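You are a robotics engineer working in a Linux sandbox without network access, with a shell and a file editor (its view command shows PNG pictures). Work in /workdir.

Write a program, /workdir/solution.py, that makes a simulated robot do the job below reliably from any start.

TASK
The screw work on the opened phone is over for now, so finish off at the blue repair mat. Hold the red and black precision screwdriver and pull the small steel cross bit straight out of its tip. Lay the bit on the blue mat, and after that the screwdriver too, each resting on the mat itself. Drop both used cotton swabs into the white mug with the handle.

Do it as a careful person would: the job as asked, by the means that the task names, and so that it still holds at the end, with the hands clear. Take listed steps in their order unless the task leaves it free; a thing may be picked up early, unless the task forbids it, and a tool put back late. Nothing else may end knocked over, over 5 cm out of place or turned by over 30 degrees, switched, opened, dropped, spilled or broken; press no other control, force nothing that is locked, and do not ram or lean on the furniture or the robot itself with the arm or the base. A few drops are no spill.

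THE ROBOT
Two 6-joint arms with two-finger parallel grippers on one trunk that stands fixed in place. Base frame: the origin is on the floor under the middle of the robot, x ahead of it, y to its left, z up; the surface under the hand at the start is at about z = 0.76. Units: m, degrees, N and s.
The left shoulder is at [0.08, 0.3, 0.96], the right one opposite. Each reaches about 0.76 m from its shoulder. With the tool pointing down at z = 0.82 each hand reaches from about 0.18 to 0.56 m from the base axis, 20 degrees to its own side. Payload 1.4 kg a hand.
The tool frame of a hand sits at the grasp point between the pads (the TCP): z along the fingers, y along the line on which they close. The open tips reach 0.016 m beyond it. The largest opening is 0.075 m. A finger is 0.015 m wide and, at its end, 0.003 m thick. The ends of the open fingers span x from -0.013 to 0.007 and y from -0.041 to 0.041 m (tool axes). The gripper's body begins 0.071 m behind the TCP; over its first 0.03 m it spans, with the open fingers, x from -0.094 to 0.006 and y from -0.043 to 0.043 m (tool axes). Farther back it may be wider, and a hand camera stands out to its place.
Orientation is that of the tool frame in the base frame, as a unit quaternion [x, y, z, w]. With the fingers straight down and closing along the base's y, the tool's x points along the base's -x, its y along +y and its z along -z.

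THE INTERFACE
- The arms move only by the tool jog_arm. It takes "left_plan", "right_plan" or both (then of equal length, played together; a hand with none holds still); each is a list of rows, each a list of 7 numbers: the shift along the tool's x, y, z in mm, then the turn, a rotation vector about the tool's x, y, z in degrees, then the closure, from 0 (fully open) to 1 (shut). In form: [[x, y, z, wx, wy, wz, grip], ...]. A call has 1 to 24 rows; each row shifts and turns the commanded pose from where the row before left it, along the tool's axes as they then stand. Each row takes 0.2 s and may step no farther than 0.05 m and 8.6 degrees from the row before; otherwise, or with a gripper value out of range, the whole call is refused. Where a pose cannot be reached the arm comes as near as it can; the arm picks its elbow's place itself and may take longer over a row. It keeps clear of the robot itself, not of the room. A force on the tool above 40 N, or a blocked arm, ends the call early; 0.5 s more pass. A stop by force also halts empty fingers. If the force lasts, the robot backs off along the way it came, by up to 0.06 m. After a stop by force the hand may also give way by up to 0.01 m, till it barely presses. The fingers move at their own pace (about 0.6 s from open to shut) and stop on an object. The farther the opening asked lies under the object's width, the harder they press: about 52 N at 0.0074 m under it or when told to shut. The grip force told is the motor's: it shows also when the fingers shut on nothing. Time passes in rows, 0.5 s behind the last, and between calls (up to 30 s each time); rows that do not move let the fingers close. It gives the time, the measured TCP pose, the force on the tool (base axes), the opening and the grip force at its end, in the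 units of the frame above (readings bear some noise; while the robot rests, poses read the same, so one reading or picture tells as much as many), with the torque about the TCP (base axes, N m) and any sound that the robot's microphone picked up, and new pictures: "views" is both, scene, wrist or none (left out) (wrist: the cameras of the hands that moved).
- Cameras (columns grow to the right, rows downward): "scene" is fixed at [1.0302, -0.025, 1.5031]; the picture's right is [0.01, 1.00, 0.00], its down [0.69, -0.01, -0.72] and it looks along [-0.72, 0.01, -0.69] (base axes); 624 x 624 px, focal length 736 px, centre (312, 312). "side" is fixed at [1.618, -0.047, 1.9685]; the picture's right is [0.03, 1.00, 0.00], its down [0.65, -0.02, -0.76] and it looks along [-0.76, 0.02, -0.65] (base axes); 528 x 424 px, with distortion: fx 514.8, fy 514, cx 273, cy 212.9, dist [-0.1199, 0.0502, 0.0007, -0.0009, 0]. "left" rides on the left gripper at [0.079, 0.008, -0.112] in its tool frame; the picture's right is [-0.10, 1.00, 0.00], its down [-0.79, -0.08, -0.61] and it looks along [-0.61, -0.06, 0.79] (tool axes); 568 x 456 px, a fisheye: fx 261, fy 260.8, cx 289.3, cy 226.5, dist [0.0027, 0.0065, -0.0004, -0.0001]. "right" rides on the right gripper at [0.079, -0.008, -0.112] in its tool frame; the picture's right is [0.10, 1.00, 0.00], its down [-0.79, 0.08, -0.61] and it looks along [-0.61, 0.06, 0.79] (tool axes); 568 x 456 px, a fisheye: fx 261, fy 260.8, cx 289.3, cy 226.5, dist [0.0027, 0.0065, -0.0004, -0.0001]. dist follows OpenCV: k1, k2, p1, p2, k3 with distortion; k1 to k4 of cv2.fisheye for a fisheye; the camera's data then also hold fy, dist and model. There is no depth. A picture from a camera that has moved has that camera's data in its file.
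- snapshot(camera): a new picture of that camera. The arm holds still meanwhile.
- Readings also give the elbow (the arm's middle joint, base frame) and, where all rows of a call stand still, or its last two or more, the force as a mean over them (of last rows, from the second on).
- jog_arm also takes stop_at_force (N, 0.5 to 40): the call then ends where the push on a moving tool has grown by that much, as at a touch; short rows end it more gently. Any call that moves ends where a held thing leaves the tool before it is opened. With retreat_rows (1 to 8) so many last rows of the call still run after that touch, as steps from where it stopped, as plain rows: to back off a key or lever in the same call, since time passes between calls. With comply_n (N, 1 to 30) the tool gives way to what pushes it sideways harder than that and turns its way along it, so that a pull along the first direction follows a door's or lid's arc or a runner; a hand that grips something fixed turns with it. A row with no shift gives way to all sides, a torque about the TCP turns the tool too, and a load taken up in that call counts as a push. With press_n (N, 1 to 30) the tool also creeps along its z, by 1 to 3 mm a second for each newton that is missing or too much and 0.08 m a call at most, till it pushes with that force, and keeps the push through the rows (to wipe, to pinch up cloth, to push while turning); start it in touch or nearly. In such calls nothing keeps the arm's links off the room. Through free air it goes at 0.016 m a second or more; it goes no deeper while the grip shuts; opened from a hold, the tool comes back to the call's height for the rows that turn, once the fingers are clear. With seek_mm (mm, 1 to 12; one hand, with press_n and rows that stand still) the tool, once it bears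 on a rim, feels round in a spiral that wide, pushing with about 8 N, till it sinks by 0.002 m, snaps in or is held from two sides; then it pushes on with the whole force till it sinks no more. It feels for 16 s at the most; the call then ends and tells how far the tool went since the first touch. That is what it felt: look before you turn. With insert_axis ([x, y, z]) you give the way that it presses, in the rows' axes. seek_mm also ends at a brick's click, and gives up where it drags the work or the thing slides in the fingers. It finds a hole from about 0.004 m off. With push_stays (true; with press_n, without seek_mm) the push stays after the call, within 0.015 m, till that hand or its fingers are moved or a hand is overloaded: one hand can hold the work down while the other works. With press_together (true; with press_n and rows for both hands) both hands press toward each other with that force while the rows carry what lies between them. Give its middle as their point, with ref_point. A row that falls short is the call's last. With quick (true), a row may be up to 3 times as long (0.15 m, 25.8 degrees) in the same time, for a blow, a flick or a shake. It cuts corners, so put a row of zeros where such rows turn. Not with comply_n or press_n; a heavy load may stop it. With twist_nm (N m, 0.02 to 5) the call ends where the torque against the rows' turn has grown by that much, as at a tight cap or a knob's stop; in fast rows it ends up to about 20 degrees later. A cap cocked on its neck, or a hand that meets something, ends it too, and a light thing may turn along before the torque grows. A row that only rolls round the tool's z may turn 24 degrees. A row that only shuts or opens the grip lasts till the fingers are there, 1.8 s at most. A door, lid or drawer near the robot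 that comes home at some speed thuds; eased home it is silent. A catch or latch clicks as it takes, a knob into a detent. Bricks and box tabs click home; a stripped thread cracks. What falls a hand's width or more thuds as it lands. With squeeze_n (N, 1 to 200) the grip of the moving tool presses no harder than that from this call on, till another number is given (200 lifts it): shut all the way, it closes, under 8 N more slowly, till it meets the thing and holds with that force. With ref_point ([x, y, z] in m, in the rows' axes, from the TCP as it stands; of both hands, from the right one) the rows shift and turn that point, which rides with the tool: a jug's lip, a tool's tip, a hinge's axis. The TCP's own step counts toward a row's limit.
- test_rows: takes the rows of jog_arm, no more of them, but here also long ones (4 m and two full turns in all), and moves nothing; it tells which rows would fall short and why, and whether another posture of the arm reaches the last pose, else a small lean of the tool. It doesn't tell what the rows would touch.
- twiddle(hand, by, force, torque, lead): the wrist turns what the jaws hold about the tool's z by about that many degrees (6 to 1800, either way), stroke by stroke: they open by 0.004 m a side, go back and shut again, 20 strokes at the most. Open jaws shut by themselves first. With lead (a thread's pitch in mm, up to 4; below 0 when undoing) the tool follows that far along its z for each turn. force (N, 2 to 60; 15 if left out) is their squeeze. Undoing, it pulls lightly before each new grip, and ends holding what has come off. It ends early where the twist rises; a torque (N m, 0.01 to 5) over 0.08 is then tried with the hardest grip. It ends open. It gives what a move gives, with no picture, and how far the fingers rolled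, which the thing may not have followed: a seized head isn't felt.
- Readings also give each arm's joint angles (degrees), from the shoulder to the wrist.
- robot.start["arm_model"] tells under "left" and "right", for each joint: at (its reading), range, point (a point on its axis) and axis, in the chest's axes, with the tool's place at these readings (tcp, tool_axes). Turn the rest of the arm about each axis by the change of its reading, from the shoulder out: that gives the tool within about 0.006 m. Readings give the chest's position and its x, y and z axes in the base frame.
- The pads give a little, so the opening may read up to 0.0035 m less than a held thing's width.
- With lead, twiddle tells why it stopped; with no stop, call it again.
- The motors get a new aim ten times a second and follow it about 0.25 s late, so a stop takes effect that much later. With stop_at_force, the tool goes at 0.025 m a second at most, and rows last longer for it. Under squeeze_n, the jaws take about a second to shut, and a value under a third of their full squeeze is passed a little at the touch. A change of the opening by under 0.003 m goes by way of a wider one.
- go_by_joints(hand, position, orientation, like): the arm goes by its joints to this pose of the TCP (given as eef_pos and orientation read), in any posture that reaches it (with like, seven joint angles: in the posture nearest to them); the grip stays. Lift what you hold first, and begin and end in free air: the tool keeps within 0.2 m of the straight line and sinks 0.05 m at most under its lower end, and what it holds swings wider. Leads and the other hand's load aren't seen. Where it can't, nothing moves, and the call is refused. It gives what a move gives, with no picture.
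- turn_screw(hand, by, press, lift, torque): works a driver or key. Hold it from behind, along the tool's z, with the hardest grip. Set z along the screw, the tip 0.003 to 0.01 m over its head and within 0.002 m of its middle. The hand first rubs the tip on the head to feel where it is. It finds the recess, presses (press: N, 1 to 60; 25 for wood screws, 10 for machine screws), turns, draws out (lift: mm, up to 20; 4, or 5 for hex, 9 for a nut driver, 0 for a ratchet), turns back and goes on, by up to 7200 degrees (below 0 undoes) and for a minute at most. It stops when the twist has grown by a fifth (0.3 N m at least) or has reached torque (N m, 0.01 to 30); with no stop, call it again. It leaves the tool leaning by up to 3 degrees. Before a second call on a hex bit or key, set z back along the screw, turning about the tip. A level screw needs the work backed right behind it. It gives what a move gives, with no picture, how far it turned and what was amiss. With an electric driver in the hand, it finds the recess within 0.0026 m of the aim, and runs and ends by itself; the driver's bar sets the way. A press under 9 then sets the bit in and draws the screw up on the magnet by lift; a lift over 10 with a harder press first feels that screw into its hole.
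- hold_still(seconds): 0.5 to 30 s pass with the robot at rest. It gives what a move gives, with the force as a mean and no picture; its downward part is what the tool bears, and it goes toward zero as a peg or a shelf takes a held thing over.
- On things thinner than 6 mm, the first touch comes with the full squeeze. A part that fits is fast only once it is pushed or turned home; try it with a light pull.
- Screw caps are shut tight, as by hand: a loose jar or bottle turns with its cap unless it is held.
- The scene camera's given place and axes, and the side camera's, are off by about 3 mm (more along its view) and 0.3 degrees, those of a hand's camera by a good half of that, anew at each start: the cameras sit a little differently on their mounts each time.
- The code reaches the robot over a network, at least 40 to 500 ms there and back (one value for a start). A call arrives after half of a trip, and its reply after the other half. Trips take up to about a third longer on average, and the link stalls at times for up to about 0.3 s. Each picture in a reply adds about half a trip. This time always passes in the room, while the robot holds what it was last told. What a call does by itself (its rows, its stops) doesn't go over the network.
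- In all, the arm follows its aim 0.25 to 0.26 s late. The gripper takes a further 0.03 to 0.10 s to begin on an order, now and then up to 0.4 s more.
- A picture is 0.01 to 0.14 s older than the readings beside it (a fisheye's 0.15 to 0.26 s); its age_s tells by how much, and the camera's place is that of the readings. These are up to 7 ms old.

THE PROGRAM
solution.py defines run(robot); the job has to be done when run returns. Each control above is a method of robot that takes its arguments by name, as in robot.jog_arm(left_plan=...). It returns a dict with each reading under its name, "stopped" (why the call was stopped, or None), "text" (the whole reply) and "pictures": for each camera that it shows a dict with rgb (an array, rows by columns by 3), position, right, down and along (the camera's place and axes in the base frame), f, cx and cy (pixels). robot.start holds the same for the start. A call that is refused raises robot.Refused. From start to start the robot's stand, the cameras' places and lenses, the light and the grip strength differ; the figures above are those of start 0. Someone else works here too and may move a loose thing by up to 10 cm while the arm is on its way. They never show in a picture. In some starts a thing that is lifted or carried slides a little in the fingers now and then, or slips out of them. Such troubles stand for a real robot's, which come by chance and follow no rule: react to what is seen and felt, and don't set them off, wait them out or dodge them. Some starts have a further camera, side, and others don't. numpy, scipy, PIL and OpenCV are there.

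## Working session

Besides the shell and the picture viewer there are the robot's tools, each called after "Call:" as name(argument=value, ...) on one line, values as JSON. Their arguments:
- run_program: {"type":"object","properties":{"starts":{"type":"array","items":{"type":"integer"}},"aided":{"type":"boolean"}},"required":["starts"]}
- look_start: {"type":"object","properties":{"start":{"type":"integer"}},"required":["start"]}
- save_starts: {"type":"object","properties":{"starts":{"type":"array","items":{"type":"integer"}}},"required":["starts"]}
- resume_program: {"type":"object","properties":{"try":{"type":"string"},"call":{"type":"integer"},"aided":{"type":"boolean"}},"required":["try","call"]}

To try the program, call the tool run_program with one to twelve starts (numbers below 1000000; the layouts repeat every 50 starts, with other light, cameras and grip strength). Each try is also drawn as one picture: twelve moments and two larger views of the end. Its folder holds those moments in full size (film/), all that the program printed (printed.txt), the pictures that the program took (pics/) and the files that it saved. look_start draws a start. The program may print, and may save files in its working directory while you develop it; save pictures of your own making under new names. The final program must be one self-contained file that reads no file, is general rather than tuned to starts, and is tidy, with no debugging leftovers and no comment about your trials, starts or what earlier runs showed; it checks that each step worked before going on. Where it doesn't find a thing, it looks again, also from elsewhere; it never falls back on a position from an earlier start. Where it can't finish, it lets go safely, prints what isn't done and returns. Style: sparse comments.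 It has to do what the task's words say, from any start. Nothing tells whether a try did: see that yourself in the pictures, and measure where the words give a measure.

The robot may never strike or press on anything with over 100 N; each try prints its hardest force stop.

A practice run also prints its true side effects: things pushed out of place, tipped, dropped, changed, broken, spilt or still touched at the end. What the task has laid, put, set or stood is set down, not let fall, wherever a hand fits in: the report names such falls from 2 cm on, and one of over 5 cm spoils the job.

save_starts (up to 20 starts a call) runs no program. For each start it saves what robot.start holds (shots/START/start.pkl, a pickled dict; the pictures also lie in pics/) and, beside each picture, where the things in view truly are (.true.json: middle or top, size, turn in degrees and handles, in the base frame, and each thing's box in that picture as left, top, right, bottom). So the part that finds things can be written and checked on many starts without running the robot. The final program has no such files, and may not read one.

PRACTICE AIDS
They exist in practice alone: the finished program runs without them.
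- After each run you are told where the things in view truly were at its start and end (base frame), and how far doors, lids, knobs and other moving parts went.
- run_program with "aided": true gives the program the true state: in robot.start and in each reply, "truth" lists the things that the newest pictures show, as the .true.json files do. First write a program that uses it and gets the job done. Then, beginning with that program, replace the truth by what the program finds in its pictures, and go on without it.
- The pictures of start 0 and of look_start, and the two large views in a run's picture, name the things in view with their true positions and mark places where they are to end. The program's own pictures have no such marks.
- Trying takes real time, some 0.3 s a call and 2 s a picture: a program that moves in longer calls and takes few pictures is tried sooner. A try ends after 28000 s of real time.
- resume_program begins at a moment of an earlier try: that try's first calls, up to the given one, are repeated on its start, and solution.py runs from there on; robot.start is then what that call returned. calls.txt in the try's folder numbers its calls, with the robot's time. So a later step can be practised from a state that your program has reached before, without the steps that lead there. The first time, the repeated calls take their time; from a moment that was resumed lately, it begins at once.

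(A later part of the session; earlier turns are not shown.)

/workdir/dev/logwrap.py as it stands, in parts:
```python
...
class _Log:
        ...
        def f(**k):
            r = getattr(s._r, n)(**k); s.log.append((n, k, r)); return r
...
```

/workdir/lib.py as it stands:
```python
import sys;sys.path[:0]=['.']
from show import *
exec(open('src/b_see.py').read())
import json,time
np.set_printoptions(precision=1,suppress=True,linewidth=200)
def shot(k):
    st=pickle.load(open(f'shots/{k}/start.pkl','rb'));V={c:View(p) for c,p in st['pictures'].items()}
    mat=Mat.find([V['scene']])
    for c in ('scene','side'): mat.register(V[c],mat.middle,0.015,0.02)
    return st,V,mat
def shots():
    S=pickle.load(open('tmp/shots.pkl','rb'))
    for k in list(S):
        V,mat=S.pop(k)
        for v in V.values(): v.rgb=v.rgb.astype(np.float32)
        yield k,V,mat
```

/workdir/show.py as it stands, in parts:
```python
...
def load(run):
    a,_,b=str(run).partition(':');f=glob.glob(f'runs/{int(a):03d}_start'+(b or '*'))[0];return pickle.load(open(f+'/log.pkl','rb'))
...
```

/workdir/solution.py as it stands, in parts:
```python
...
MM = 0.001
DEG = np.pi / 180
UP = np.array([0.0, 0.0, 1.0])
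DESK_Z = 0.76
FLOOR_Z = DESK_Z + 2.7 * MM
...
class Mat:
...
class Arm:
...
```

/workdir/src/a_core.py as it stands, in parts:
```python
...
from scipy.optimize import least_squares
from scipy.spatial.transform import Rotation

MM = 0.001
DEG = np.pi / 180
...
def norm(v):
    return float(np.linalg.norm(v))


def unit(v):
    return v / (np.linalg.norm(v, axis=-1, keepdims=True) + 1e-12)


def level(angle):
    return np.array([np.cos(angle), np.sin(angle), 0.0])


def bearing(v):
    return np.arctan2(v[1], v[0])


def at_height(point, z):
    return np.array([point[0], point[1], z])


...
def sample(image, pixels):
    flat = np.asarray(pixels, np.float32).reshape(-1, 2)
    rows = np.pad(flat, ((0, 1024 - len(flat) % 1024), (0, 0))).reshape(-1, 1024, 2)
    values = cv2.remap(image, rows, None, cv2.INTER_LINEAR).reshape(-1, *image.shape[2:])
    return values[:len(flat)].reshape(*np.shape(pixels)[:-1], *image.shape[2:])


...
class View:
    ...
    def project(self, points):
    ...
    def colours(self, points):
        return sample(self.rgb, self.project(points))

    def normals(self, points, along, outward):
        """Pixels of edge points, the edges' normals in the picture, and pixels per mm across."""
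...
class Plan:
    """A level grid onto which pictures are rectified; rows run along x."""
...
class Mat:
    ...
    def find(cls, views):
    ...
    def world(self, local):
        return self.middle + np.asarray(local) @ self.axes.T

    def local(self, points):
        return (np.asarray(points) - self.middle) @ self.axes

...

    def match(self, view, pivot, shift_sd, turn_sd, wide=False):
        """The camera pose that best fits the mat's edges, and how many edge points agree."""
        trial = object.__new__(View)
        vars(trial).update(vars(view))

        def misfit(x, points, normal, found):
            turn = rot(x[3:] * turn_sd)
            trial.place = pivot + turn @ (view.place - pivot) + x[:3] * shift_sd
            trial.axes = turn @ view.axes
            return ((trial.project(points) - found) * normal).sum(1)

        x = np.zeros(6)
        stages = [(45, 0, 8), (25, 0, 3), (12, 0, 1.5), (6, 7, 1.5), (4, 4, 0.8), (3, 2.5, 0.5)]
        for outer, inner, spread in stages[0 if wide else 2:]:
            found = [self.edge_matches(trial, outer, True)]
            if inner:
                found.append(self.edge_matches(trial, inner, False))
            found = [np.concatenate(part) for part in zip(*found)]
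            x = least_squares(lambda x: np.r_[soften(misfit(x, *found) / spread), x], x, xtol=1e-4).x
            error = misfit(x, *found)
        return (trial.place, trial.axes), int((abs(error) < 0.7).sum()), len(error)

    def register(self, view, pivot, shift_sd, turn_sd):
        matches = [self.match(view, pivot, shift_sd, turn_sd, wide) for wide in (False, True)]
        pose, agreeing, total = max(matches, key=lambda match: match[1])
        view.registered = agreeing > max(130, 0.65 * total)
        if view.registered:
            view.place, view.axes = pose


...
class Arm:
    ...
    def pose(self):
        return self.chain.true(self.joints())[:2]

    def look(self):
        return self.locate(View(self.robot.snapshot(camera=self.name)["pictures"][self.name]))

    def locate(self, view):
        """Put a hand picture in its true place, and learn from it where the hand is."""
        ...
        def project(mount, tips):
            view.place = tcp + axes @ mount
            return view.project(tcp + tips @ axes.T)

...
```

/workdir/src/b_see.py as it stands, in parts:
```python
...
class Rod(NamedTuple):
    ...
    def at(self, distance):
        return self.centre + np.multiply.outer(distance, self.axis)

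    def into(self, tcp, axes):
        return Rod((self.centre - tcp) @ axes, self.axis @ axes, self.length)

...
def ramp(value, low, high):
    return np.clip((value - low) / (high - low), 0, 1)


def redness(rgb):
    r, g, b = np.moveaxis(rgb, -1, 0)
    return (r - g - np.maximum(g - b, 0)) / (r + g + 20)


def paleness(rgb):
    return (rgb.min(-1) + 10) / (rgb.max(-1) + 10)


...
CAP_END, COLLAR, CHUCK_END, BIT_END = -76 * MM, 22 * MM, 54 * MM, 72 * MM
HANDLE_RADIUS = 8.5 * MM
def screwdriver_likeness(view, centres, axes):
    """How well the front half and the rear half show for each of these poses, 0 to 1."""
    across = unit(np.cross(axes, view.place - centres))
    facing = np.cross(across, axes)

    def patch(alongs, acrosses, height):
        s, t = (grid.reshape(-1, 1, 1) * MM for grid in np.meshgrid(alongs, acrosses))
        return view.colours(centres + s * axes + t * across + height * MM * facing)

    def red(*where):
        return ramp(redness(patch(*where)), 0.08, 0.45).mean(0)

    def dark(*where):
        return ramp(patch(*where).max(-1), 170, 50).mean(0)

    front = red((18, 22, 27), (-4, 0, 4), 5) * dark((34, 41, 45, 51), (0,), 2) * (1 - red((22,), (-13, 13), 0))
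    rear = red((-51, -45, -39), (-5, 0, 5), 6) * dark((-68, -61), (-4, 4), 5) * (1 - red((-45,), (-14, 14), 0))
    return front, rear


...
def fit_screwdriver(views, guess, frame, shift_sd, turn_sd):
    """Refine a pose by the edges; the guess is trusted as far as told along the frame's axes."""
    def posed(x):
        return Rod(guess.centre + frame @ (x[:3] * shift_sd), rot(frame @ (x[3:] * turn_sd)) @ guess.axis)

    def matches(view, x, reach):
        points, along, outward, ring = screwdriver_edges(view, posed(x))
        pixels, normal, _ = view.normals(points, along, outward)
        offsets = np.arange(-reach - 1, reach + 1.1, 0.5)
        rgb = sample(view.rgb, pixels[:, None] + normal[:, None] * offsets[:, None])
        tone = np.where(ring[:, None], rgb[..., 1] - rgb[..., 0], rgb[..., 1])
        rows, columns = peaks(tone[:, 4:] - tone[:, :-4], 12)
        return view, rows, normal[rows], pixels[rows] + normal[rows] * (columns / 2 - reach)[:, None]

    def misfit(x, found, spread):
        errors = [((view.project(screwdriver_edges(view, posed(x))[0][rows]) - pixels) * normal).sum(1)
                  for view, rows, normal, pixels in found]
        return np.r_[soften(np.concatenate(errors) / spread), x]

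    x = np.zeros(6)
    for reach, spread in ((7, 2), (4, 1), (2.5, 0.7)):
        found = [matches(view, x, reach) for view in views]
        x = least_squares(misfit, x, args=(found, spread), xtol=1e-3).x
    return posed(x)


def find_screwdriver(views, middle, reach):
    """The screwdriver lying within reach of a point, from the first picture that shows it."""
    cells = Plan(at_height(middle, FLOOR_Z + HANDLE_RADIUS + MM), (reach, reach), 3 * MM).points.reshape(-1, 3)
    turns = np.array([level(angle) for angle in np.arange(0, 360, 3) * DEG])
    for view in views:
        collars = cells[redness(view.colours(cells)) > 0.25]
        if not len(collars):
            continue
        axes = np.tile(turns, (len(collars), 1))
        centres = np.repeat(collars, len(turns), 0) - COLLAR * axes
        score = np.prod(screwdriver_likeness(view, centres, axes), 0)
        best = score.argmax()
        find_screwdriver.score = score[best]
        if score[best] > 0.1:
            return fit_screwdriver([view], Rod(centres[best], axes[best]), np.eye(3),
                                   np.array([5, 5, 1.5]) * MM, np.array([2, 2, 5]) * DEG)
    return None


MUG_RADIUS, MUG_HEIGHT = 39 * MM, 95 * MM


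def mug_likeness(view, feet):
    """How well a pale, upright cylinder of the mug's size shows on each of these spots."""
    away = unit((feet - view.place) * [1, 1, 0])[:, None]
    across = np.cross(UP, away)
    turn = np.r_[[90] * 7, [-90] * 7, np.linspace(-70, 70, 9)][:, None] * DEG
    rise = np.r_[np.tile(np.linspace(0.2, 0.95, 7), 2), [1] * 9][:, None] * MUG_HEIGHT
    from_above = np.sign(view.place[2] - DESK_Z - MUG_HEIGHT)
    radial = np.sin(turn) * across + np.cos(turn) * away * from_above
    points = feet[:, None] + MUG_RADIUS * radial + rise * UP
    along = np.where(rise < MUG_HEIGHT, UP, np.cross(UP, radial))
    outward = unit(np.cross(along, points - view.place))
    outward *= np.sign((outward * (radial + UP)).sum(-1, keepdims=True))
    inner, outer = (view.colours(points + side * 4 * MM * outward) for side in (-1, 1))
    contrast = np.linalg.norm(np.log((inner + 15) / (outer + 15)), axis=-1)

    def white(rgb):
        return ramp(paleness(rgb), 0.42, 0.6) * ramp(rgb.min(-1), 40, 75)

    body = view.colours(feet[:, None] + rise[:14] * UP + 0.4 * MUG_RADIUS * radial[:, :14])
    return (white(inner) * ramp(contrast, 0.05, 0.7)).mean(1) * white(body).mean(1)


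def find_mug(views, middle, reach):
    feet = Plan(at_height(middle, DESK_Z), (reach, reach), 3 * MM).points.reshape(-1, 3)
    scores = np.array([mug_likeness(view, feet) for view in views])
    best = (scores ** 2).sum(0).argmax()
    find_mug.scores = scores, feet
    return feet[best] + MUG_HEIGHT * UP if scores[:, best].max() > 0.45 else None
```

```bash
cd /workdir && python3 - <<'E'
s=open('src/b_see.py').read()
s=s.replace('''    front = red((18, 22, 27), (-4, 0, 4), 5) * dark((34, 41, 45, 51), (0,), 2) * (1 - red((22,), (-13, 13), 0))
    rear = red((-51, -45, -39), (-5, 0, 5), 6) * dark((-68, -61), (-4, 4), 5) * (1 - red((-45,), (-14, 14), 0))
    return front, rear
''','''    def clear(alongs, distance):
        return ramp(patch(alongs, (-distance, distance), 0)[..., 1], 25, 75).mean(0)

    front = red((18, 22, 27), (-4, 0, 4), 5) * dark((33, 42, 52), (-1, 1), 3) * clear((40, 46, 52), 7)
    rear = red((-51, -45, -39), (-5, 0, 5), 6) * dark((-69, -62), (-5, 5), 5) * clear((-45, -10, 22), 13)
    return front, rear
''')
s=s.replace('''        pixels, normal, _ = view.normals(points, along, outward)
        offsets''','''        pixels, normal, scale = view.normals(points, along, outward)
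        reach = np.ceil(2 * reach * np.median(scale)) / 2
        offsets''')
s=s.replace("((7, 2), (4, 1), (2.5, 0.7))","((3, 1.5), (2, 1), (1.5, 0.7))")
a=s.index("def find_screwdriver");b=s.index("MUG_RADIUS, MUG_HEIGHT =")
s=s[:a]+'''def find_screwdriver(views, middle, reach):
    """The screwdriver, if it lies within reach of this point."""
    plan = Plan(at_height(middle, FLOOR_Z + HANDLE_RADIUS + MM), (reach, reach), 3 * MM)
    cells = plan.points.reshape(-1, 3)
    votes = sum(ramp(redness(view.colours(cells)), 0.15, 0.5) for view in views)
    turns = np.array([level(angle) for angle in np.arange(0, 360, 3) * DEG])
    collars = cells[np.argsort(-votes)[:400]]
    axes = np.tile(turns, (len(collars), 1))
    centres = np.repeat(collars, len(turns), 0) - COLLAR * axes
    scores = np.array([np.prod(screwdriver_likeness(view, centres, axes), 0) for view in views])
    best = scores.sum(0).argmax()
    views = [view for view, score in zip(views, scores[:, best]) if score > 0.25]
    find_screwdriver.score = scores[:, best].max()
    if not views:
        return None
    views = [min(views, key=lambda view: norm(view.place - centres[best]) / view.focal[0])]
    guess = Rod(centres[best], axes[best])
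    fits = [fit_screwdriver(views, rod, np.eye(3), np.array([4, 4, 1.5]) * MM, np.array([2, 2, 4]) * DEG)
            for rod in (guess, Rod(guess.at(-24 * MM), -guess.axis))]
    return max(fits, key=lambda fit: fit[1])[0]


'''+s[b:]
s=s.replace('''    return posed(x)


def find_screwdriver''','''    return posed(x), int((abs(misfit(x, found, spread)[:-6]) < 0.85).sum())


def find_screwdriver''')
a=s.index("    turn = np.r_[[90]");b=s.index("    contrast = ")
s=s[:a]+'''    arc, wall = np.linspace(-70, 70, 7), np.linspace(0.2, 0.95, 7)
    turn = np.r_[[90] * 7, [-90] * 7, arc + 180 * (view.place[2] < DESK_Z + MUG_HEIGHT), arc[1::2] + 180]
    rise = np.r_[wall, wall, [1] * 7, [0] * 3][:, None] * MUG_HEIGHT
    radial = np.sin(turn * DEG)[:, None] * across + np.cos(turn * DEG)[:, None] * away
    points = feet[:, None] + MUG_RADIUS * radial + rise * UP
    along = np.where(np.arange(len(turn))[:, None] < 14, UP, np.cross(UP, radial))
    outward = unit(np.cross(along, points - view.place))
    outward *= np.sign((outward * (points - feet[:, None] - MUG_HEIGHT / 2 * UP)).sum(-1, keepdims=True))
    inner, outer = (view.colours(points + side * 5 * MM * outward) for side in (-1, 1))
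'''+s[b:]
s=s.replace("best = (scores ** 2).sum(0).argmax()","best = scores.sum(0).argmax()")
open('src/b_see.py','w').write(s)
E
cat > tmp/t5.py <<'E'
import sys;sys.path[:0]=['.']
from lib import *
def err(r,mat): return None if r is None else np.r_[mat.local(r.centre)/MM-[-141,-244,6],((bearing(r.axis)-mat.yaw)/DEG-92.7+180)%360-180]
for k,V,mat in shots():
    o=f'{k:2d}'
    for cs in(['scene'],['right'],['scene','side','right']):
        e=err(find_screwdriver([V[c] for c in cs],mat.middle,.4),mat)
        if e is None and cs==['right']: continue
        o+=f' {find_screwdriver.score:.2f}'+('' if e is not None and abs(e).max()<3 else str(e))
    o+=' |'
    for cs in(['scene'],['scene','side','left','right']):
        m=find_mug([V[c] for c in cs],mat.world([.15,0,0]),.33);sc,feet=find_mug.scores;b=sc.sum(0).argmax();far=np.linalg.norm(mat.local(feet)-[.24,0,0],axis=1)>.07
        o+=f' {(sc[:,b]*100).astype(int)}/{sc.sum(0)[far].max():.2f} {(mat.local(feet[b])[:2]/MM-[240,-3]).round().astype(int)}'
    print(o.replace('  ',' ').replace('[ ','['))
E
time python3 tmp/t5.py
```

```text
 0 0.84 0.72 0.80 | [94]/0.65 [-3 -6] [90 75 38 76]/1.14 [0 -3]
 1 0.53 0.83 0.83 | [87]/0.59 [-3 1] [85 87 38 73]/0.96 [0 -2]
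 2 0.57 0.57 | [88]/0.62 [-3 -6] [84 74 43 68]/1.25 [0 -3]
 3 0.73 0.73 | [93]/0.93 [-3 -9] [81 81 15 67]/1.36 [-6 -6]
 4 0.55 0.85 0.85 | [50]/0.36 [12 9] [41 65 14 89]/0.97 [3 3]
 5 0.71 0.80 0.80 | [83]/0.54 [-6 -4] [79 39 60 72]/1.07 [0 -4]
 6 0.80 0.79 0.80 | [88]/0.46 [-3 0] [76 45 20 81]/0.96 [3 3]
 7 0.85 0.85 | [94]/0.50 [-3 -3] [90 84 41 74]/1.20 [0 -3]
 8 0.64[-0.7 -0.6 0.9 3. ] 0.64[-0.7 -0.6 0.9 3. ] | [80]/0.73 [-3 -3] [80 66 20 67]/1.24 [-3 -3]
 9 0.26 0.80 0.80 | [81]/0.59 [0 1] [72 79 21 64]/1.43 [-3 -8]
10 0.82 0.78 0.74 | [83]/0.47 [-3 -3] [80 68 53 67]/0.89 [0 -6]
11 0.87 0.77 0.77 | [87]/0.43 [-6 -6] [78 76 51 53]/0.88 [-3 -9]
12 0.66 0.66 | [89]/0.82 [-3 -9] [73 90 54 51]/1.29 [-3 -3]
13 0.80 0.80 | [90]/0.49 [0 0] [89 70 41 62]/0.98 [-3 -3]
14 0.81 0.80 0.80 | [84]/0.49 [-6 -3] [79 63 20 76]/0.97 [-3 -3]
15 0.75 0.94 0.94 | [80]/0.78 [-3 0] [77 42 56 65]/1.37 [-3 -3]
16 0.74 0.85 0.74 | [76]/0.33 [-3 -8] [72 80 43 82]/1.26 [0 -5]
17 0.49 0.49 | [82]/0.70 [-6 -8] [73 32 69 62]/1.29 [0 -2]
18 0.82 0.81 | [78]/0.56 [-6 -6] [78 60 34 65]/0.86 [-6 -6]
19 0.20None 0.76 0.74 | [84]/0.62 [-6 0] [81 73 21 77]/1.15 [0 -3]
20 0.52 0.32 0.59 | [75]/0.52 [3 -10] [66 75 38 53]/1.17 [0 -4]
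21 0.67 0.82 0.82 | [89]/0.62 [-6 -3] [82 81 26 74]/0.92 [-3 -6]
22 0.74 0.74 | [89]/0.78 [-3 -9] [87 63 54 67]/1.39 [0 -3]
23 0.10None 0.55 | [93]/0.70 [9 -4] [80 76 27 65]/1.07 [-3 -4]
24 0.74 0.83 0.83 | [78]/0.65 [-3 -3] [78 77 54 72]/0.97 [-3 -3]
25 0.78[-0.7 -0.8 0.8 3.6] 0.88 0.88 | [81]/0.73 [-9 -3] [73 29 49 79]/1.04 [0 -3]
26 0.73 0.71 | [90]/0.58 [-6 -4] [88 79 53 63]/1.49 [-3 -4]
27 0.87 0.87 | [83]/0.44 [-3 -4] [72 20 26 72]/0.95 [3 -1]
28 0.64 0.76 0.70 | [72]/0.60 [0 -12] [69 90 21 66]/0.86 [-3 -6]
29 0.60 0.79 0.75 | [84]/0.38 [0 -9] [75 87 47 74]/0.93 [-3 -6]
30 0.71 0.71 | [74]/0.51 [6 15] [66 85 34 62]/0.90 [-3 -3]
31 0.76 0.76 | [66]/0.37 [0 -12] [58 79 26 56]/0.82 [0 -9]
32 0.87 0.82 0.86 | [87]/0.77 [-3 -9] [83 33 21 81]/1.23 [0 -3]
33 0.82 0.79 | [89]/0.41 [-3 -6] [89 75 41 60]/1.05 [-3 -6]
34 0.69 0.69 | [73]/0.44 [0 -12] [68 74 33 83]/0.93 [3 0]
35 0.87 0.84 0.87 | [78]/0.79 [-281  74] [75 39 14 78]/1.13 [0 -1]
36 0.68 0.68 | [91]/0.37 [-9 -6] [80 73 32 83]/0.85 [3 0]
37 0.76 0.76 | [86]/0.75 [-6 -6] [86 83 44 64]/1.30 [-6 -6]
38 0.73 0.83 0.83 | [87]/0.58 [-3 0] [84 61 32 84]/0.84 [0 -3]
39 0.78 0.78 | [92]/0.47 [-3 -3] [92 70 40 70]/1.12 [-3 -3]
real	3m31.628s
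user	3m20.303s
sys	0m15.552s
```

```bash
cd /workdir && python3 - <<'E'
s=open('src/b_see.py').read()
a=s.index("def find_mug")
s=s[:a]+'''def find_mug(views, middle, reach):
    """The middle of the mug's rim, if the mug stands within reach of this point."""
    for half, cell in ((reach, 7 * MM), (12 * MM, 2 * MM)):
        feet = Plan(at_height(middle, DESK_Z), (half, half), cell).points.reshape(-1, 3)
        scores = np.array([mug_likeness(view, feet) for view in views])
        best = scores.sum(0).argmax()
        middle = feet[best]
    find_mug.scores = scores[:, best]
    return middle + MUG_HEIGHT * UP if scores[:, best].max() > 0.45 else None


def thinness(rgb, gap):
    """How much paler each cell is than both cells a gap of columns away."""
    tone = paleness(rgb)
    flank = np.maximum(np.roll(tone, gap, 1), np.roll(tone, -gap, 1))
    return (tone - flank) * (flank < 0.55)


def trace_rod(view, rod):
    """Follow a thin, pale thing to both ends; also gives its width and how white its middle is."""
    along, across = np.arange(-80, 80.1) * MM, np.arange(-9, 9.1, 0.5) * MM
    for _ in range(3):
        side = np.cross(UP, rod.axis)
        rgb = view.colours(rod.at(along)[:, None] + across[:, None] * side)
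        ridge = ndimage.gaussian_filter(thinness(rgb, 9)[:, 9:-9], 1.2)
        labels, _ = ndimage.label(ndimage.binary_closing(ridge[:, 4:-4].max(1) > 0.1, iterations=1))
        near = labels[72:89][labels[72:89] > 0]
        if not len(near):
            return None
        rows = np.flatnonzero(labels == np.bincount(near).argmax())
        if len(rows) < 12:
            return None
        weight = np.maximum(ridge[rows] - 0.5 * ridge[rows].max(1, keepdims=True), 1e-6)
        offset = weight @ across[9:-9] / weight.sum(1)
        slope, shift = theilslopes(offset, along[rows] - along[rows].mean(), method="joint")[:2]
        rod = Rod(rod.at(along[rows].mean()) + shift * side, unit(rod.axis + slope * side), len(rows) * MM)
    section = np.median(rgb[rows].min(-1), 0)
    section -= max(section[:6].mean(), section[-6:].mean())
    return rod, (section > section.max() / 2).sum() * 0.5 * MM, section.max()


def find_rods(view, middle, reach):
    """All thin, pale things that lie within reach of this point."""
    plan = Plan(middle, (reach, reach), MM)
    rgb = view.colours(plan.points)
    steps = np.arange(-reach, reach, MM)
    seeds = []
    for angle in np.arange(0, 180, 7.5) * DEG:
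        points = middle + steps[:, None, None] * level(angle) + steps[:, None] * level(angle + np.pi / 2)
        ridge = ramp(thinness(sample(rgb, plan.cells(points)), 4), 0.03, 0.3)
        score = ndimage.uniform_filter(ridge, (19, 1))
        score *= ndimage.minimum_filter(ridge, (15, 1)) > 0.1
        for cell in np.argwhere((score > 0.35) & (score == ndimage.maximum_filter(score, (25, 7)))):
            seeds.append((score[tuple(cell)], Rod(points[tuple(cell)], level(angle))))
    found = []
    for _, seed in sorted(seeds, key=lambda seed: -seed[0]):
        if all(rod.distance(seed.centre) > 4 * MM for rod, *_ in found):
            found += filter(None, [trace_rod(view, seed)])
    return found
'''
s=s.replace('''    def into(self''','''    def distance(self, point):
        nearest = np.clip((point - self.centre) @ self.axis, -self.length / 2, self.length / 2)
        return norm(self.at(nearest) - point)

    def into(self''')
open('src/b_see.py','w').write(s)
s=open('src/a_core.py').read()
s=s.replace("import Rotation\n","import Rotation\nfrom scipy.stats import theilslopes\n",1)
open('src/a_core.py','w').write(s)
E
cat > tmp/t6.py <<'E'
import sys;sys.path[:0]=['.']
from lib import *
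def show(tag,v,mat):
    t=time.time();F=find_rods(v,at_height(mat.middle,FLOOR_Z+2.3*MM),.24)
    print(tag,'; '.join('(%d,%d) a%d L%d w%.1f b%d'%(*mat.local(r.centre)[:2]/MM,bearing(r.axis)/DEG%180,r.length/MM,w/MM,b) for r,w,b in sorted(F,key=lambda f:-f[0].length)))
for k,V,mat in shots():
    if k<10: show(f's{k}',V['scene'],mat)
for run,ids in(('7:0',(4,6,8,26,28,50,52)),('7:2',(4,6,8,50,63))):
    mat,off,VV=views(run)
    for i,cam,v,T in VV:
        if i in ids: show(f'{run}/{i}{cam[0]}',v,mat)
E
time python3 tmp/t6.py
```

```text
s0 (-151,-101) a89 L159 w3.5 b52; (-151,-15) a90 L159 w3.5 b52; (153,148) a89 L151 w2.0 b12; (-38,225) a179 L149 w3.0 b27; (153,-111) a89 L149 w2.0 b23; (-79,225) a179 L142 w3.5 b31; (153,-152) a89 L142 w2.0 b22; (153,102) a89 L142 w2.0 b13; (84,-225) a0 L137 w2.0 b54; (-86,-225) a0 L109 w2.5 b54; (-151,176) a90 L99 w3.5 b52; (-78,-65) a179 L89 w2.5 b44; (41,6) a111 L74 w3.0 b124; (12,63) a146 L53 w3.0 b151; (-97,3) a0 L49 w3.5 b85; (204,-109) a99 L49 w2.0 b9; (134,225) a178 L35 w3.0 b29; (-40,152) a26 L33 w4.0 b127; (-8,-229) a179 L32 w2.0 b8; (-52,3) a178 L31 w3.0 b92; (-70,23) a91 L25 w6.0 b79; (-47,-89) a41 L24 w9.0 b36; (227,154) a84 L24 w4.0 b45; (-141,-219) a129 L23 w2.0 b6; (214,138) a15 L23 w4.0 b52
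s1 (-151,-85) a89 L159 w4.0 b59; (154,-79) a89 L159 w1.5 b16; (-40,226) a178 L149 w4.0 b30; (-78,226) a179 L142 w4.0 b32; (154,-154) a89 L142 w1.5 b16; (85,-226) a179 L136 w2.0 b48; (-151,1) a89 L135 w3.0 b38; (154,160) a89 L123 w2.5 b15; (-85,-226) a179 L112 w2.5 b45; (-77,-64) a178 L90 w1.5 b19; (-151,179) a89 L90 w3.0 b35; (202,-93) a98 L79 w1.5 b10; (41,7) a110 L75 w3.0 b120; (12,63) a145 L55 w3.0 b132; (-99,5) a179 L48 w2.5 b27; (-53,5) a175 L33 w3.5 b33; (134,227) a177 L33 w1.0 b1; (-40,152) a22 L32 w5.5 b100; (-7,-228) a176 L29 w1.5 b3; (-72,27) a87 L25 w6.5 b84; (-144,-215) a109 L22 w0.5 b8
s2 (152,-77) a89 L159 w1.5 b25; (152,6) a89 L159 w1.5 b22; (152,90) a89 L159 w1.5 b24; (-151,-9) a89 L158 w3.5 b75; (152,148) a90 L152 w1.5 b24; (-36,225) a179 L150 w3.0 b37; (-78,225) a179 L142 w3.0 b39; (152,-153) a89 L142 w1.5 b26; (-151,-133) a90 L140 w3.0 b74; (82,-225) a0 L138 w2.0 b62; (197,-70) a98 L116 w1.5 b7; (-82,-225) a179 L113 w2.5 b63; (-151,171) a90 L106 w4.0 b67; (-75,-64) a179 L89 w2.0 b45; (41,7) a111 L75 w3.5 b132; (-93,5) a0 L53 w4.0 b55; (13,63) a146 L53 w3.5 b160; (-141,-253) a95 L47 w1.5 b5; (134,226) a177 L33 w3.5 b29; (-39,152) a27 L32 w4.5 b123; (-47,5) a177 L27 w4.5 b59; (-46,-88) a41 L26 w7.5 b40; (-6,-228) a178 L26 w2.0 b5; (-40,-78) a79 L23 w6.5 b35; (217,141) a7 L23 w4.5 b44; (229,149) a57 L22 w4.0 b45; (-140,-217) a107 L19 w1.0 b9; (-64,26) a94 L19 w6.0 b91
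s3 (152,-77) a89 L159 w1.5 b29; (-151,-60) a90 L159 w3.5 b78; (152,5) a90 L159 w1.5 b28; (152,90) a89 L159 w2.0 b28; (152,148) a90 L152 w2.0 b26; (-151,-5) a90 L151 w4.0 b78; (152,-152) a89 L142 w2.0 b30; (-151,-134) a90 L139 w3.5 b80; (82,-225) a0 L138 w2.5 b70; (-83,-225) a0 L110 w3.5 b69; (-95,225) a179 L109 w3.5 b49; (-151,171) a90 L105 w4.5 b73; (199,-81) a98 L95 w2.0 b9; (-76,-64) a179 L89 w2.5 b46; (41,6) a111 L73 w4.0 b145; (6,226) a179 L62 w3.0 b9; (-93,4) a0 L53 w3.0 b57; (13,62) a146 L53 w3.5 b161; (134,225) a176 L34 w3.5 b31; (-39,152) a26 L32 w4.5 b155; (-43,-84) a54 L30 w8.5 b34; (-8,-228) a2 L28 w1.5 b4; (-47,4) a177 L27 w3.5 b76; (-48,-90) a41 L27 w9.0 b43; (-65,22) a92 L27 w6.5 b108; (216,139) a7 L25 w4.5 b59; (231,152) a74 L23 w4.5 b62; (208,140) a160 L21 w4.0 b63; (-139,-218) a114 L19 w3.0 b12
s4 (-151,-62) a90 L159 w3.5 b54; (153,104) a90 L159 w1.5 b13; (-151,-10) a90 L150 w3.5 b49; (-37,226) a179 L149 w3.0 b12; (153,-123) a89 L145 w1.0 b11; (-79,226) a179 L143 w3.5 b12; (153,-151) a89 L143 w1.5 b11; (153,28) a89 L141 w1.5 b13; (-151,-134) a89 L136 w3.5 b54; (87,-225) a0 L127 w2.5 b50; (-86,-226) a0 L108 w4.0 b51; (-151,172) a90 L105 w3.5 b48; (-77,-67) a179 L88 w3.0 b45; (41,6) a111 L73 w3.5 b92; (13,62) a146 L53 w3.5 b113; (-96,2) a0 L48 w3.5 b54; (-7,-229) a179 L38 w2.0 b6; (-40,151) a27 L33 w3.0 b149; (-49,2) a178 L29 w3.5 b55; (-67,17) a98 L29 w7.0 b63; (-48,-91) a42 L28 w7.5 b36; (206,-121) a97 L17 w2.0 b10; (125,225) a2 L15 w2.0 b10
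s5 (155,146) a90 L152 w3.0 b17; (-40,226) a0 L148 w3.5 b17; (155,-136) a90 L145 w3.0 b28; (-79,226) a0 L143 w4.5 b20; (-152,-106) a90 L143 w5.0 b65; (155,96) a90 L142 w3.0 b23; (87,-225) a1 L132 w2.5 b67; (155,-157) a90 L131 w2.5 b30; (-152,0) a90 L130 w6.0 b70; (-87,-225) a0 L107 w3.5 b65; (-78,-65) a0 L89 w5.0 b24; (40,6) a112 L73 w4.0 b98; (-152,166) a90 L69 w2.0 b19; (12,62) a147 L53 w4.5 b117; (-101,3) a2 L46 w3.0 b50; (-6,-229) a178 L38 w2.5 b7; (135,226) a175 L36 w3.5 b24; (-40,151) a27 L35 w4.5 b120; (-53,2) a178 L33 w3.5 b58; (205,-108) a98 L29 w2.5 b8; (221,144) a61 L25 w4.5 b39; (211,136) a18 L24 w4.5 b49; (-48,-90) a42 L23 w10.5 b37; (207,135) a6 L23 w4.5 b50; (-73,23) a92 L22 w7.0 b90; (-151,214) a89 L21 w1.0 b32; (-142,-220) a127 L21 w2.0 b10
s6 (152,-78) a89 L159 w1.5 b26; (152,5) a89 L159 w1.5 b27; (152,89) a90 L159 w2.0 b28; (-151,-9) a90 L157 w4.0 b67; (152,149) a90 L152 w2.5 b29; (-36,226) a179 L149 w4.5 b28; (-151,-136) a90 L145 w3.5 b65; (-78,226) a0 L142 w4.5 b31; (152,-154) a89 L142 w1.5 b28; (83,-226) a0 L137 w2.5 b64; (196,-62) a98 L119 w2.0 b7; (-84,-226) a0 L109 w3.0 b57; (-150,174) a90 L100 w4.5 b62; (-75,-64) a179 L89 w1.0 b15; (41,7) a111 L73 w4.0 b120; (-94,5) a0 L53 w2.5 b33; (13,63) a146 L53 w4.0 b142; (-141,-253) a96 L46 w1.5 b2; (134,227) a178 L33 w1.0 b9; (-7,-228) a179 L32 w2.0 b3; (-40,152) a27 L31 w5.5 b118; (-47,5) a175 L27 w3.5 b38; (-47,-88) a42 L25 w7.5 b32; (-166,154) a100 L25 w4.0 b44; (-141,-216) a111 L24 w1.5 b2; (217,143) a6 L23 w4.5 b35; (-40,-78) a73 L22 w7.0 b23
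s7 (153,-76) a89 L159 w2.0 b17; (-151,-59) a89 L159 w3.5 b55; (153,7) a89 L159 w2.0 b16; (153,91) a89 L159 w2.0 b16; (153,147) a90 L151 w2.0 b16; (-151,-7) a90 L150 w3.0 b51; (153,-152) a89 L143 w2.0 b18; (-79,225) a0 L142 w3.0 b26; (-151,-133) a89 L138 w3.5 b57; (85,-225) a0 L132 w2.5 b51; (-151,170) a90 L108 w4.0 b57; (-86,-225) a0 L107 w3.0 b48; (-77,-65) a179 L87 w3.0 b52; (41,7) a111 L73 w3.5 b120; (13,62) a146 L53 w3.0 b135; (-94,2) a0 L52 w3.5 b63; (204,-110) a98 L42 w2.0 b8; (-8,-229) a179 L33 w2.5 b6; (135,225) a178 L33 w3.0 b18; (-40,151) a27 L32 w3.0 b123; (-49,-91) a42 L30 w8.5 b37; (-49,2) a178 L29 w3.0 b65; (-66,20) a94 L29 w5.5 b97; (24,225) a0 L26 w2.5 b27; (216,135) a9 L25 w4.0 b52; (228,144) a60 L25 w3.5 b55; (221,168) a155 L16 w3.0 b63
s8 (-151,-27) a90 L159 w5.0 b71; (154,-101) a89 L155 w3.0 b19; (-40,226) a0 L148 w3.5 b36; (-78,226) a0 L142 w4.0 b43; (-151,-102) a90 L142 w5.5 b79; (-151,-3) a90 L142 w4.5 b70; (154,135) a90 L142 w3.0 b18; (84,-225) a0 L139 w3.0 b77; (154,-158) a89 L131 w3.0 b20; (-82,-225) a0 L115 w3.5 b70; (154,166) a90 L114 w3.0 b15; (-77,-64) a179 L93 w2.0 b26; (-151,180) a90 L87 w3.5 b45; (41,7) a112 L75 w5.0 b116; (14,62) a146 L54 w4.5 b137; (-101,5) a0 L49 w4.0 b46; (203,-96) a98 L45 w2.5 b7; (134,227) a176 L35 w3.0 b18; (-51,5) a177 L31 w4.0 b43; (-6,-227) a3 L30 w1.5 b6; (-143,-216) a124 L27 w2.5 b11; (225,154) a77 L20 w4.5 b40; (-47,-88) a42 L17 w7.5 b26
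s9 (151,-76) a89 L159 w2.0 b36; (151,7) a89 L159 w1.5 b37; (-150,-25) a89 L152 w3.0 b77; (151,64) a89 L151 w1.5 b37; (-150,-138) a89 L145 w3.0 b74; (151,-152) a89 L143 w1.5 b36; (82,-225) a179 L132 w3.0 b65; (-85,-226) a179 L106 w4.5 b71; (-75,-67) a179 L87 w5.5 b40; (41,6) a110 L73 w3.5 b137; (13,62) a145 L53 w3.5 b151; (-92,2) a179 L51 w2.0 b29; (-33,226) a179 L38 w2.0 b7; (-40,151) a27 L33 w3.5 b163; (-9,-230) a1 L33 w3.0 b15; (-46,-89) a42 L30 w6.0 b48; (204,-115) a97 L30 w4.0 b6; (-46,2) a177 L24 w2.5 b63; (-82,226) a179 L24 w0.5 b11; (-63,21) a100 L17 w6.5 b92
7:0/4l (-150,-41) a89 L159 w3.0 b40; (-150,-5) a89 L145 w3.0 b39; (-151,-116) a89 L142 w3.0 b36; (150,10) a89 L141 w4.0 b54; (151,155) a89 L137 w4.0 b52; (-4,225) a179 L97 w3.0 b12; (-77,-67) a179 L76 w2.5 b38; (41,6) a111 L74 w4.5 b88; (-86,2) a0 L57 w2.5 b38; (14,62) a146 L51 w4.0 b115; (-39,152) a28 L31 w3.0 b124; (137,225) a176 L25 w4.0 b33; (-41,2) a174 L17 w2.5 b33
7:0/6l (-150,-14) a89 L156 w2.5 b33; (-150,-80) a89 L143 w2.5 b33; (-18,225) a0 L127 w2.0 b18; (152,41) a89 L77 w5.0 b52; (152,186) a89 L76 w5.0 b53; (42,5) a111 L76 w3.5 b84; (9,65) a146 L36 w3.0 b130; (-39,151) a28 L31 w3.0 b78; (141,225) a176 L19 w3.0 b42; (39,132) a165 L19 w2.0 b10; (-150,114) a89 L18 w1.5 b26
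7:0/8r (-150,-6) a90 L150 w2.5 b36; (-150,-49) a90 L142 w2.0 b30; (81,-225) a0 L134 w3.0 b69; (151,-90) a90 L93 w5.0 b66; (-83,-225) a179 L92 w2.0 b54; (-71,-65) a179 L87 w4.5 b28; (40,10) a111 L64 w6.5 b94; (-83,6) a0 L63 w4.5 b53; (-150,138) a90 L45 w3.5 b47; (-45,-89) a41 L31 w6.5 b41; (-39,-81) a62 L26 w5.0 b22; (-12,-230) a1 L24 w2.5 b11; (-39,5) a173 L18 w5.0 b57; (30,-154) a176 L17 w3.0 b15
7:0/26l (-151,-50) a90 L159 w3.0 b63; (151,35) a89 L159 w2.0 b52; (151,73) a89 L146 w2.0 b52; (151,-39) a89 L142 w2.5 b54; (-151,-122) a90 L133 w4.0 b60; (-77,-71) a0 L87 w3.0 b38; (41,7) a111 L77 w3.0 b114; (-92,0) a0 L53 w3.0 b63; (13,62) a146 L52 w2.5 b132; (73,-42) a119 L26 w0.5 b1; (-49,0) a0 L25 w3.0 b45; (-84,-172) a124 L19 w3.5 b2
7:0/28l (152,55) a89 L158 w2.0 b57; (-151,-49) a89 L149 w3.5 b60; (-152,-92) a89 L147 w4.5 b66; (152,-16) a89 L142 w2.5 b55; (-82,-73) a0 L80 w3.5 b43; (41,7) a111 L77 w2.0 b86; (13,62) a146 L53 w2.5 b118; (57,-6) a115 L19 w0.5 b23
7:0/50l (152,126) a89 L159 w4.0 b53; (-150,-74) a89 L158 w2.5 b43; (-151,-146) a89 L145 w2.5 b34; (152,153) a89 L143 w4.0 b54; (15,61) a146 L52 w2.5 b121; (24,225) a1 L41 w1.5 b16; (152,-35) a88 L35 w4.5 b48; (67,44) a155 L24 w1.5 b3; (-106,-71) a179 L21 w1.5 b23; (141,226) a178 L20 w3.0 b39
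7:0/52l (152,129) a89 L158 w5.0 b56; (-150,-116) a89 L143 w2.5 b46; (153,159) a89 L129 w5.0 b57; (16,61) a146 L51 w2.5 b119; (36,61) a156 L26 w0.5 b8; (-35,154) a27 L23 w2.5 b87; (35,225) a2 L19 w4.0 b15; (18,45) a131 L18 w1.0 b1
7:2/4l (150,52) a89 L159 w4.5 b62; (-150,-20) a89 L159 w3.0 b54; (151,148) a89 L151 w4.5 b60; (-151,-97) a89 L145 w3.5 b48; (150,5) a89 L142 w4.5 b62; (-6,226) a179 L98 w3.0 b18; (41,6) a111 L73 w5.0 b94; (-87,2) a0 L55 w3.0 b33; (14,62) a145 L49 w4.5 b119; (-39,152) a28 L31 w4.0 b113; (137,225) a176 L25 w4.0 b40
7:2/6l (-150,-2) a89 L133 w2.5 b45; (-18,225) a0 L127 w2.0 b23; (152,185) a90 L77 w5.5 b63; (41,5) a111 L76 w4.5 b97; (152,41) a89 L75 w5.5 b64; (9,65) a146 L35 w4.0 b136; (-39,152) a28 L31 w3.0 b93; (41,130) a165 L20 w2.0 b6; (141,225) a174 L19 w3.5 b45; (-150,114) a88 L17 w2.5 b35
7:2/8r (-150,-7) a90 L153 w2.5 b42; (-150,-59) a90 L141 w2.5 b38; (81,-225) a0 L133 w3.0 b63; (-84,-225) a179 L98 w2.0 b58; (150,-91) a90 L91 w5.5 b61; (-71,-65) a179 L87 w5.0 b23; (-83,6) a0 L64 w5.0 b52; (39,12) a111 L63 w7.0 b77; (-150,140) a89 L47 w4.0 b47; (-45,-89) a41 L31 w6.5 b36; (-13,-229) a3 L30 w2.0 b5; (-38,-79) a65 L26 w5.0 b24; (-81,-237) a174 L22 w1.5 b12; (-38,6) a174 L18 w5.0 b49
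7:2/50l (151,-47) a89 L92 w5.0 b63; (0,225) a179 L90 w1.5 b24; (152,183) a90 L83 w4.5 b60; (41,6) a111 L78 w4.0 b100; (15,61) a145 L52 w3.0 b148; (39,127) a165 L33 w3.0 b100; (-39,152) a28 L31 w2.5 b120; (152,89) a86 L24 w4.5 b59; (140,225) a177 L21 w2.5 b45; (76,125) a170 L15 w3.0 b7
7:2/63l (-151,-47) a90 L159 w3.5 b99; (151,28) a89 L159 w2.5 b70; (151,70) a89 L147 w2.5 b67; (151,-47) a89 L142 w3.0 b70; (-151,-118) a90 L131 w4.0 b93; (194,-76) a98 L84 w2.5 b2; (41,7) a111 L77 w3.0 b137; (-83,-70) a0 L71 w2.5 b43; (-93,0) a0 L53 w3.0 b82; (13,62) a146 L53 w2.5 b164; (184,-10) a97 L37 w1.5 b3; (-48,0) a0 L26 w3.0 b55; (75,-50) a118 L26 w1.5 b2
real	0m31.245s
user	0m29.792s
sys	0m2.149s
```

```bash
cd /workdir && cat > tmp/t7.py <<'E'
import sys;sys.path[:0]=['.']
from lib import *
for run in sys.argv[1:]:
  log,kept=load(run)
  rd=dict(log[0][2]);mat=Mat.find([View(rd['pictures']['scene'])])
  A={n:Arm(None,n,rd,mat) for n in('left','right')};o=''
  for i,(n,k,r) in enumerate(log[1:],1):
    if n!='snapshot': rd.update(r);continue
    if k['camera'] not in A: continue
    R=A[k['camera']];v=View(r['pictures'][R.name]);tcp,axes=R.pose()
    v.axes=axes@R.mount_axes;v.place=tcp+axes@R.mount;res=[]
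    for wide in (0,1):
        (p,a),ag,tot=mat.match(v,tcp,6*MM,.03,wide);res.append((ag,tot,(p-a@R.mount_axes.T@R.mount-tcp)/MM))
    if norm(res[0][2]-res[1][2])>1 or norm(res[0][2])>3: print(i,R.name,res)
    else: o+=f' {i}:{res[0][0]}/{res[0][0]/res[0][1]:.2f}'
    R.locate(v)
  print(o)
E
python3 tmp/t7.py 7:0 7:2; grep -A2 'move left.*0.779' runs/007_start2/dbg.txt | cut -c1-150
```

```text
8 right [(514, 643, array([ 1. , -3.4, -0.9])), (515, 645, array([ 1. , -3.4, -0.9]))]
10 right [(324, 372, array([ 1.1, -3.2,  0.6])), (323, 372, array([ 1.1, -3.1,  0.7]))]
36 left [(241, 258, array([ 0.4,  7.1, -0.2])), (241, 260, array([ 0.4,  7.2, -0.2]))]
38 left [(370, 405, array([-0.8, -7.4,  0.5])), (371, 406, array([-0.8, -7.4,  0.5]))]
40 left [(328, 340, array([-1.5, -3.5,  1.6])), (328, 340, array([-1.5, -3.5,  1.6]))]
[68] move left [0.409 0.041 0.779] err [-0.5 -1.3  3.3] F [-5.9, 4.7, 1.6] op 0.016 t 104.4
[69] look left True tcp [0.4096 0.0412 0.7826] jump [1.2 1.2 0.7] [-0.1 -0.   0.2] mount [-2.6 -0.9  3.9] 5
[70] grip left (0,) {'squeeze_n': 15} 0.0007 51.7
--
[89] move left [0.381 0.096 0.779] err [-3.1  1.9  1.9] F [3.1, -2.6, 0.9] op 0.0158 t 135.7
[90] look left True tcp [0.3769 0.0969 0.7805] jump [-0.8 -1.   0. ] [ 0.   0.1 -0.3] mount [-2.5 -0.8  3.7] 6
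[91] grip left (0,) {'squeeze_n': 15} 0.0007 59.8Traceback (most recent call last):
  File "/workdir/tmp/t7.py", line 15, in <module>
    else: o+=f' {i}:{res[0][0]}/{res[0][0]/res[0][1]:.2f}'
                                 ~~~~~~~~~^~~~~~~~~~
ZeroDivisionError: division by zero
```

```bash
cd /workdir && python3 - <<'E'
s=open('src/a_core.py').read()
s=s.replace("turn_sd, wide=False):","turn_sd, first_stage=2):").replace("stages[0 if wide else 2:]","stages[first_stage:]")
s=s.replace("turn_sd, wide) for wide in (False, True)]","turn_sd, stage) for stage in (4, 2, 0)]")
open('src/a_core.py','w').write(s)
E
cat > tmp/t7.py <<'E'
import sys;sys.path[:0]=['.']
from lib import *
import a_core
for inset in (1.6,2.2,2.7):
 a_core.TIP_INSET=inset*MM
 for run,touch in (('7:0',(34,36,57)),('7:2',(69,71,90)),('5',())):
  log,kept=load(run)
  rd=dict(log[0][2]);mat=Mat.find([View(rd['pictures']['scene'])])
  A={n:Arm(None,n,rd,mat) for n in('left','right')};o=''
  for i,(n,k,r) in enumerate(log[1:],1):
    if n!='snapshot': rd.update(r);continue
    if k['camera'] not in A or (run=='5' and i==10): continue
    R=A[k['camera']];v=View(r['pictures'][R.name]);b=R.pose()[0]
    R.locate(v);R.v=v;p,a=R.pose();R.p=p,a
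    if i in touch: o+=f' {i}: {((p+a@[.0056,0,.016])[2]-FLOOR_Z)/MM:.1f} j{norm(p-b)/MM:.0f}'
  print(inset,run,o,[((a.mount-a.given_mount)/MM) for a in A.values()])
  if inset==2.2:
   for R in A.values():
    p,a=R.p;R.v.place=p+a@R.mount;R.v.axes=a@R.mount_axes
    print('   ',[(round(float(t[1]/MM)),*(R.v.project(p+a@t)-px).round(1).tolist()) for t,px in R.fingertips])
E
python3 tmp/t7.py
```

```text
1.6 7:0  34: 2.4 j1 36: 2.4 j0 57: 2.0 j1 [array([-2.2,  0.3,  0.1]), array([-0.6, -0. ,  0.7])]
1.6 7:2  69: 3.0 j2 71: 2.1 j1 90: 0.9 j1 [array([-2.5, -0.8,  3.7]), array([ 1. ,  0.9, -0.4])]
1.6 5  [array([-1.3, -1.1,  0.3]), array([ 0.7, -0.6,  0.3])]
2.2 7:0  34: 0.6 j1 36: 0.6 j0 57: 0.2 j1 [array([-0.9,  0.5, -2.3]), array([-0.3,  0.5,  0.4])]
    [(-40, 0.1, 0.0), (17, 0.3, 0.1), (17, 0.3, 0.0), (-10, -0.5, 0.1), (-10, -0.5, -0.1)]
    [(-21, 0.1, -0.2), (21, -0.1, 0.2)]
2.2 7:2  69: 0.8 j2 71: -0.1 j1 90: -1.2 j1 [array([-0.9, -1. ,  1. ]), array([ 1.2,  1.3, -0.8])]
    [(40, -0.5, 0.5), (17, 0.2, -0.0), (-10, -0.1, 0.0), (-10, 0.0, -0.2), (-10, 0.1, -0.0)]
    [(-21, -1.7, -0.6), (21, -0.0, 0.1), (17, 1.0, 0.2)]
2.2 5  [array([-0. , -0.8, -1.9]), array([ 0.8, -1.2,  0.2])]
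    [(-40, -0.2, 0.0), (-40, 0.0, 0.6), (17, 0.1, -0.3)]
    [(-40, -0.0, -0.0)]
2.7 7:0  34: -0.6 j1 36: -0.6 j0 57: 0.8 j1 [array([-1.2, -0.4, -1.5]), array([ 0.8,  0.3, -1.6])]
2.7 7:2  69: -0.4 j2 71: -1.3 j1 90: -2.5 j1 [array([ 0.1, -1.2, -0.8]), array([ 1. ,  0. , -0.8])]
2.7 5  [array([ 0.2, -1.1, -2.3]), array([ 0.8, -1.6,  0.1])]
```

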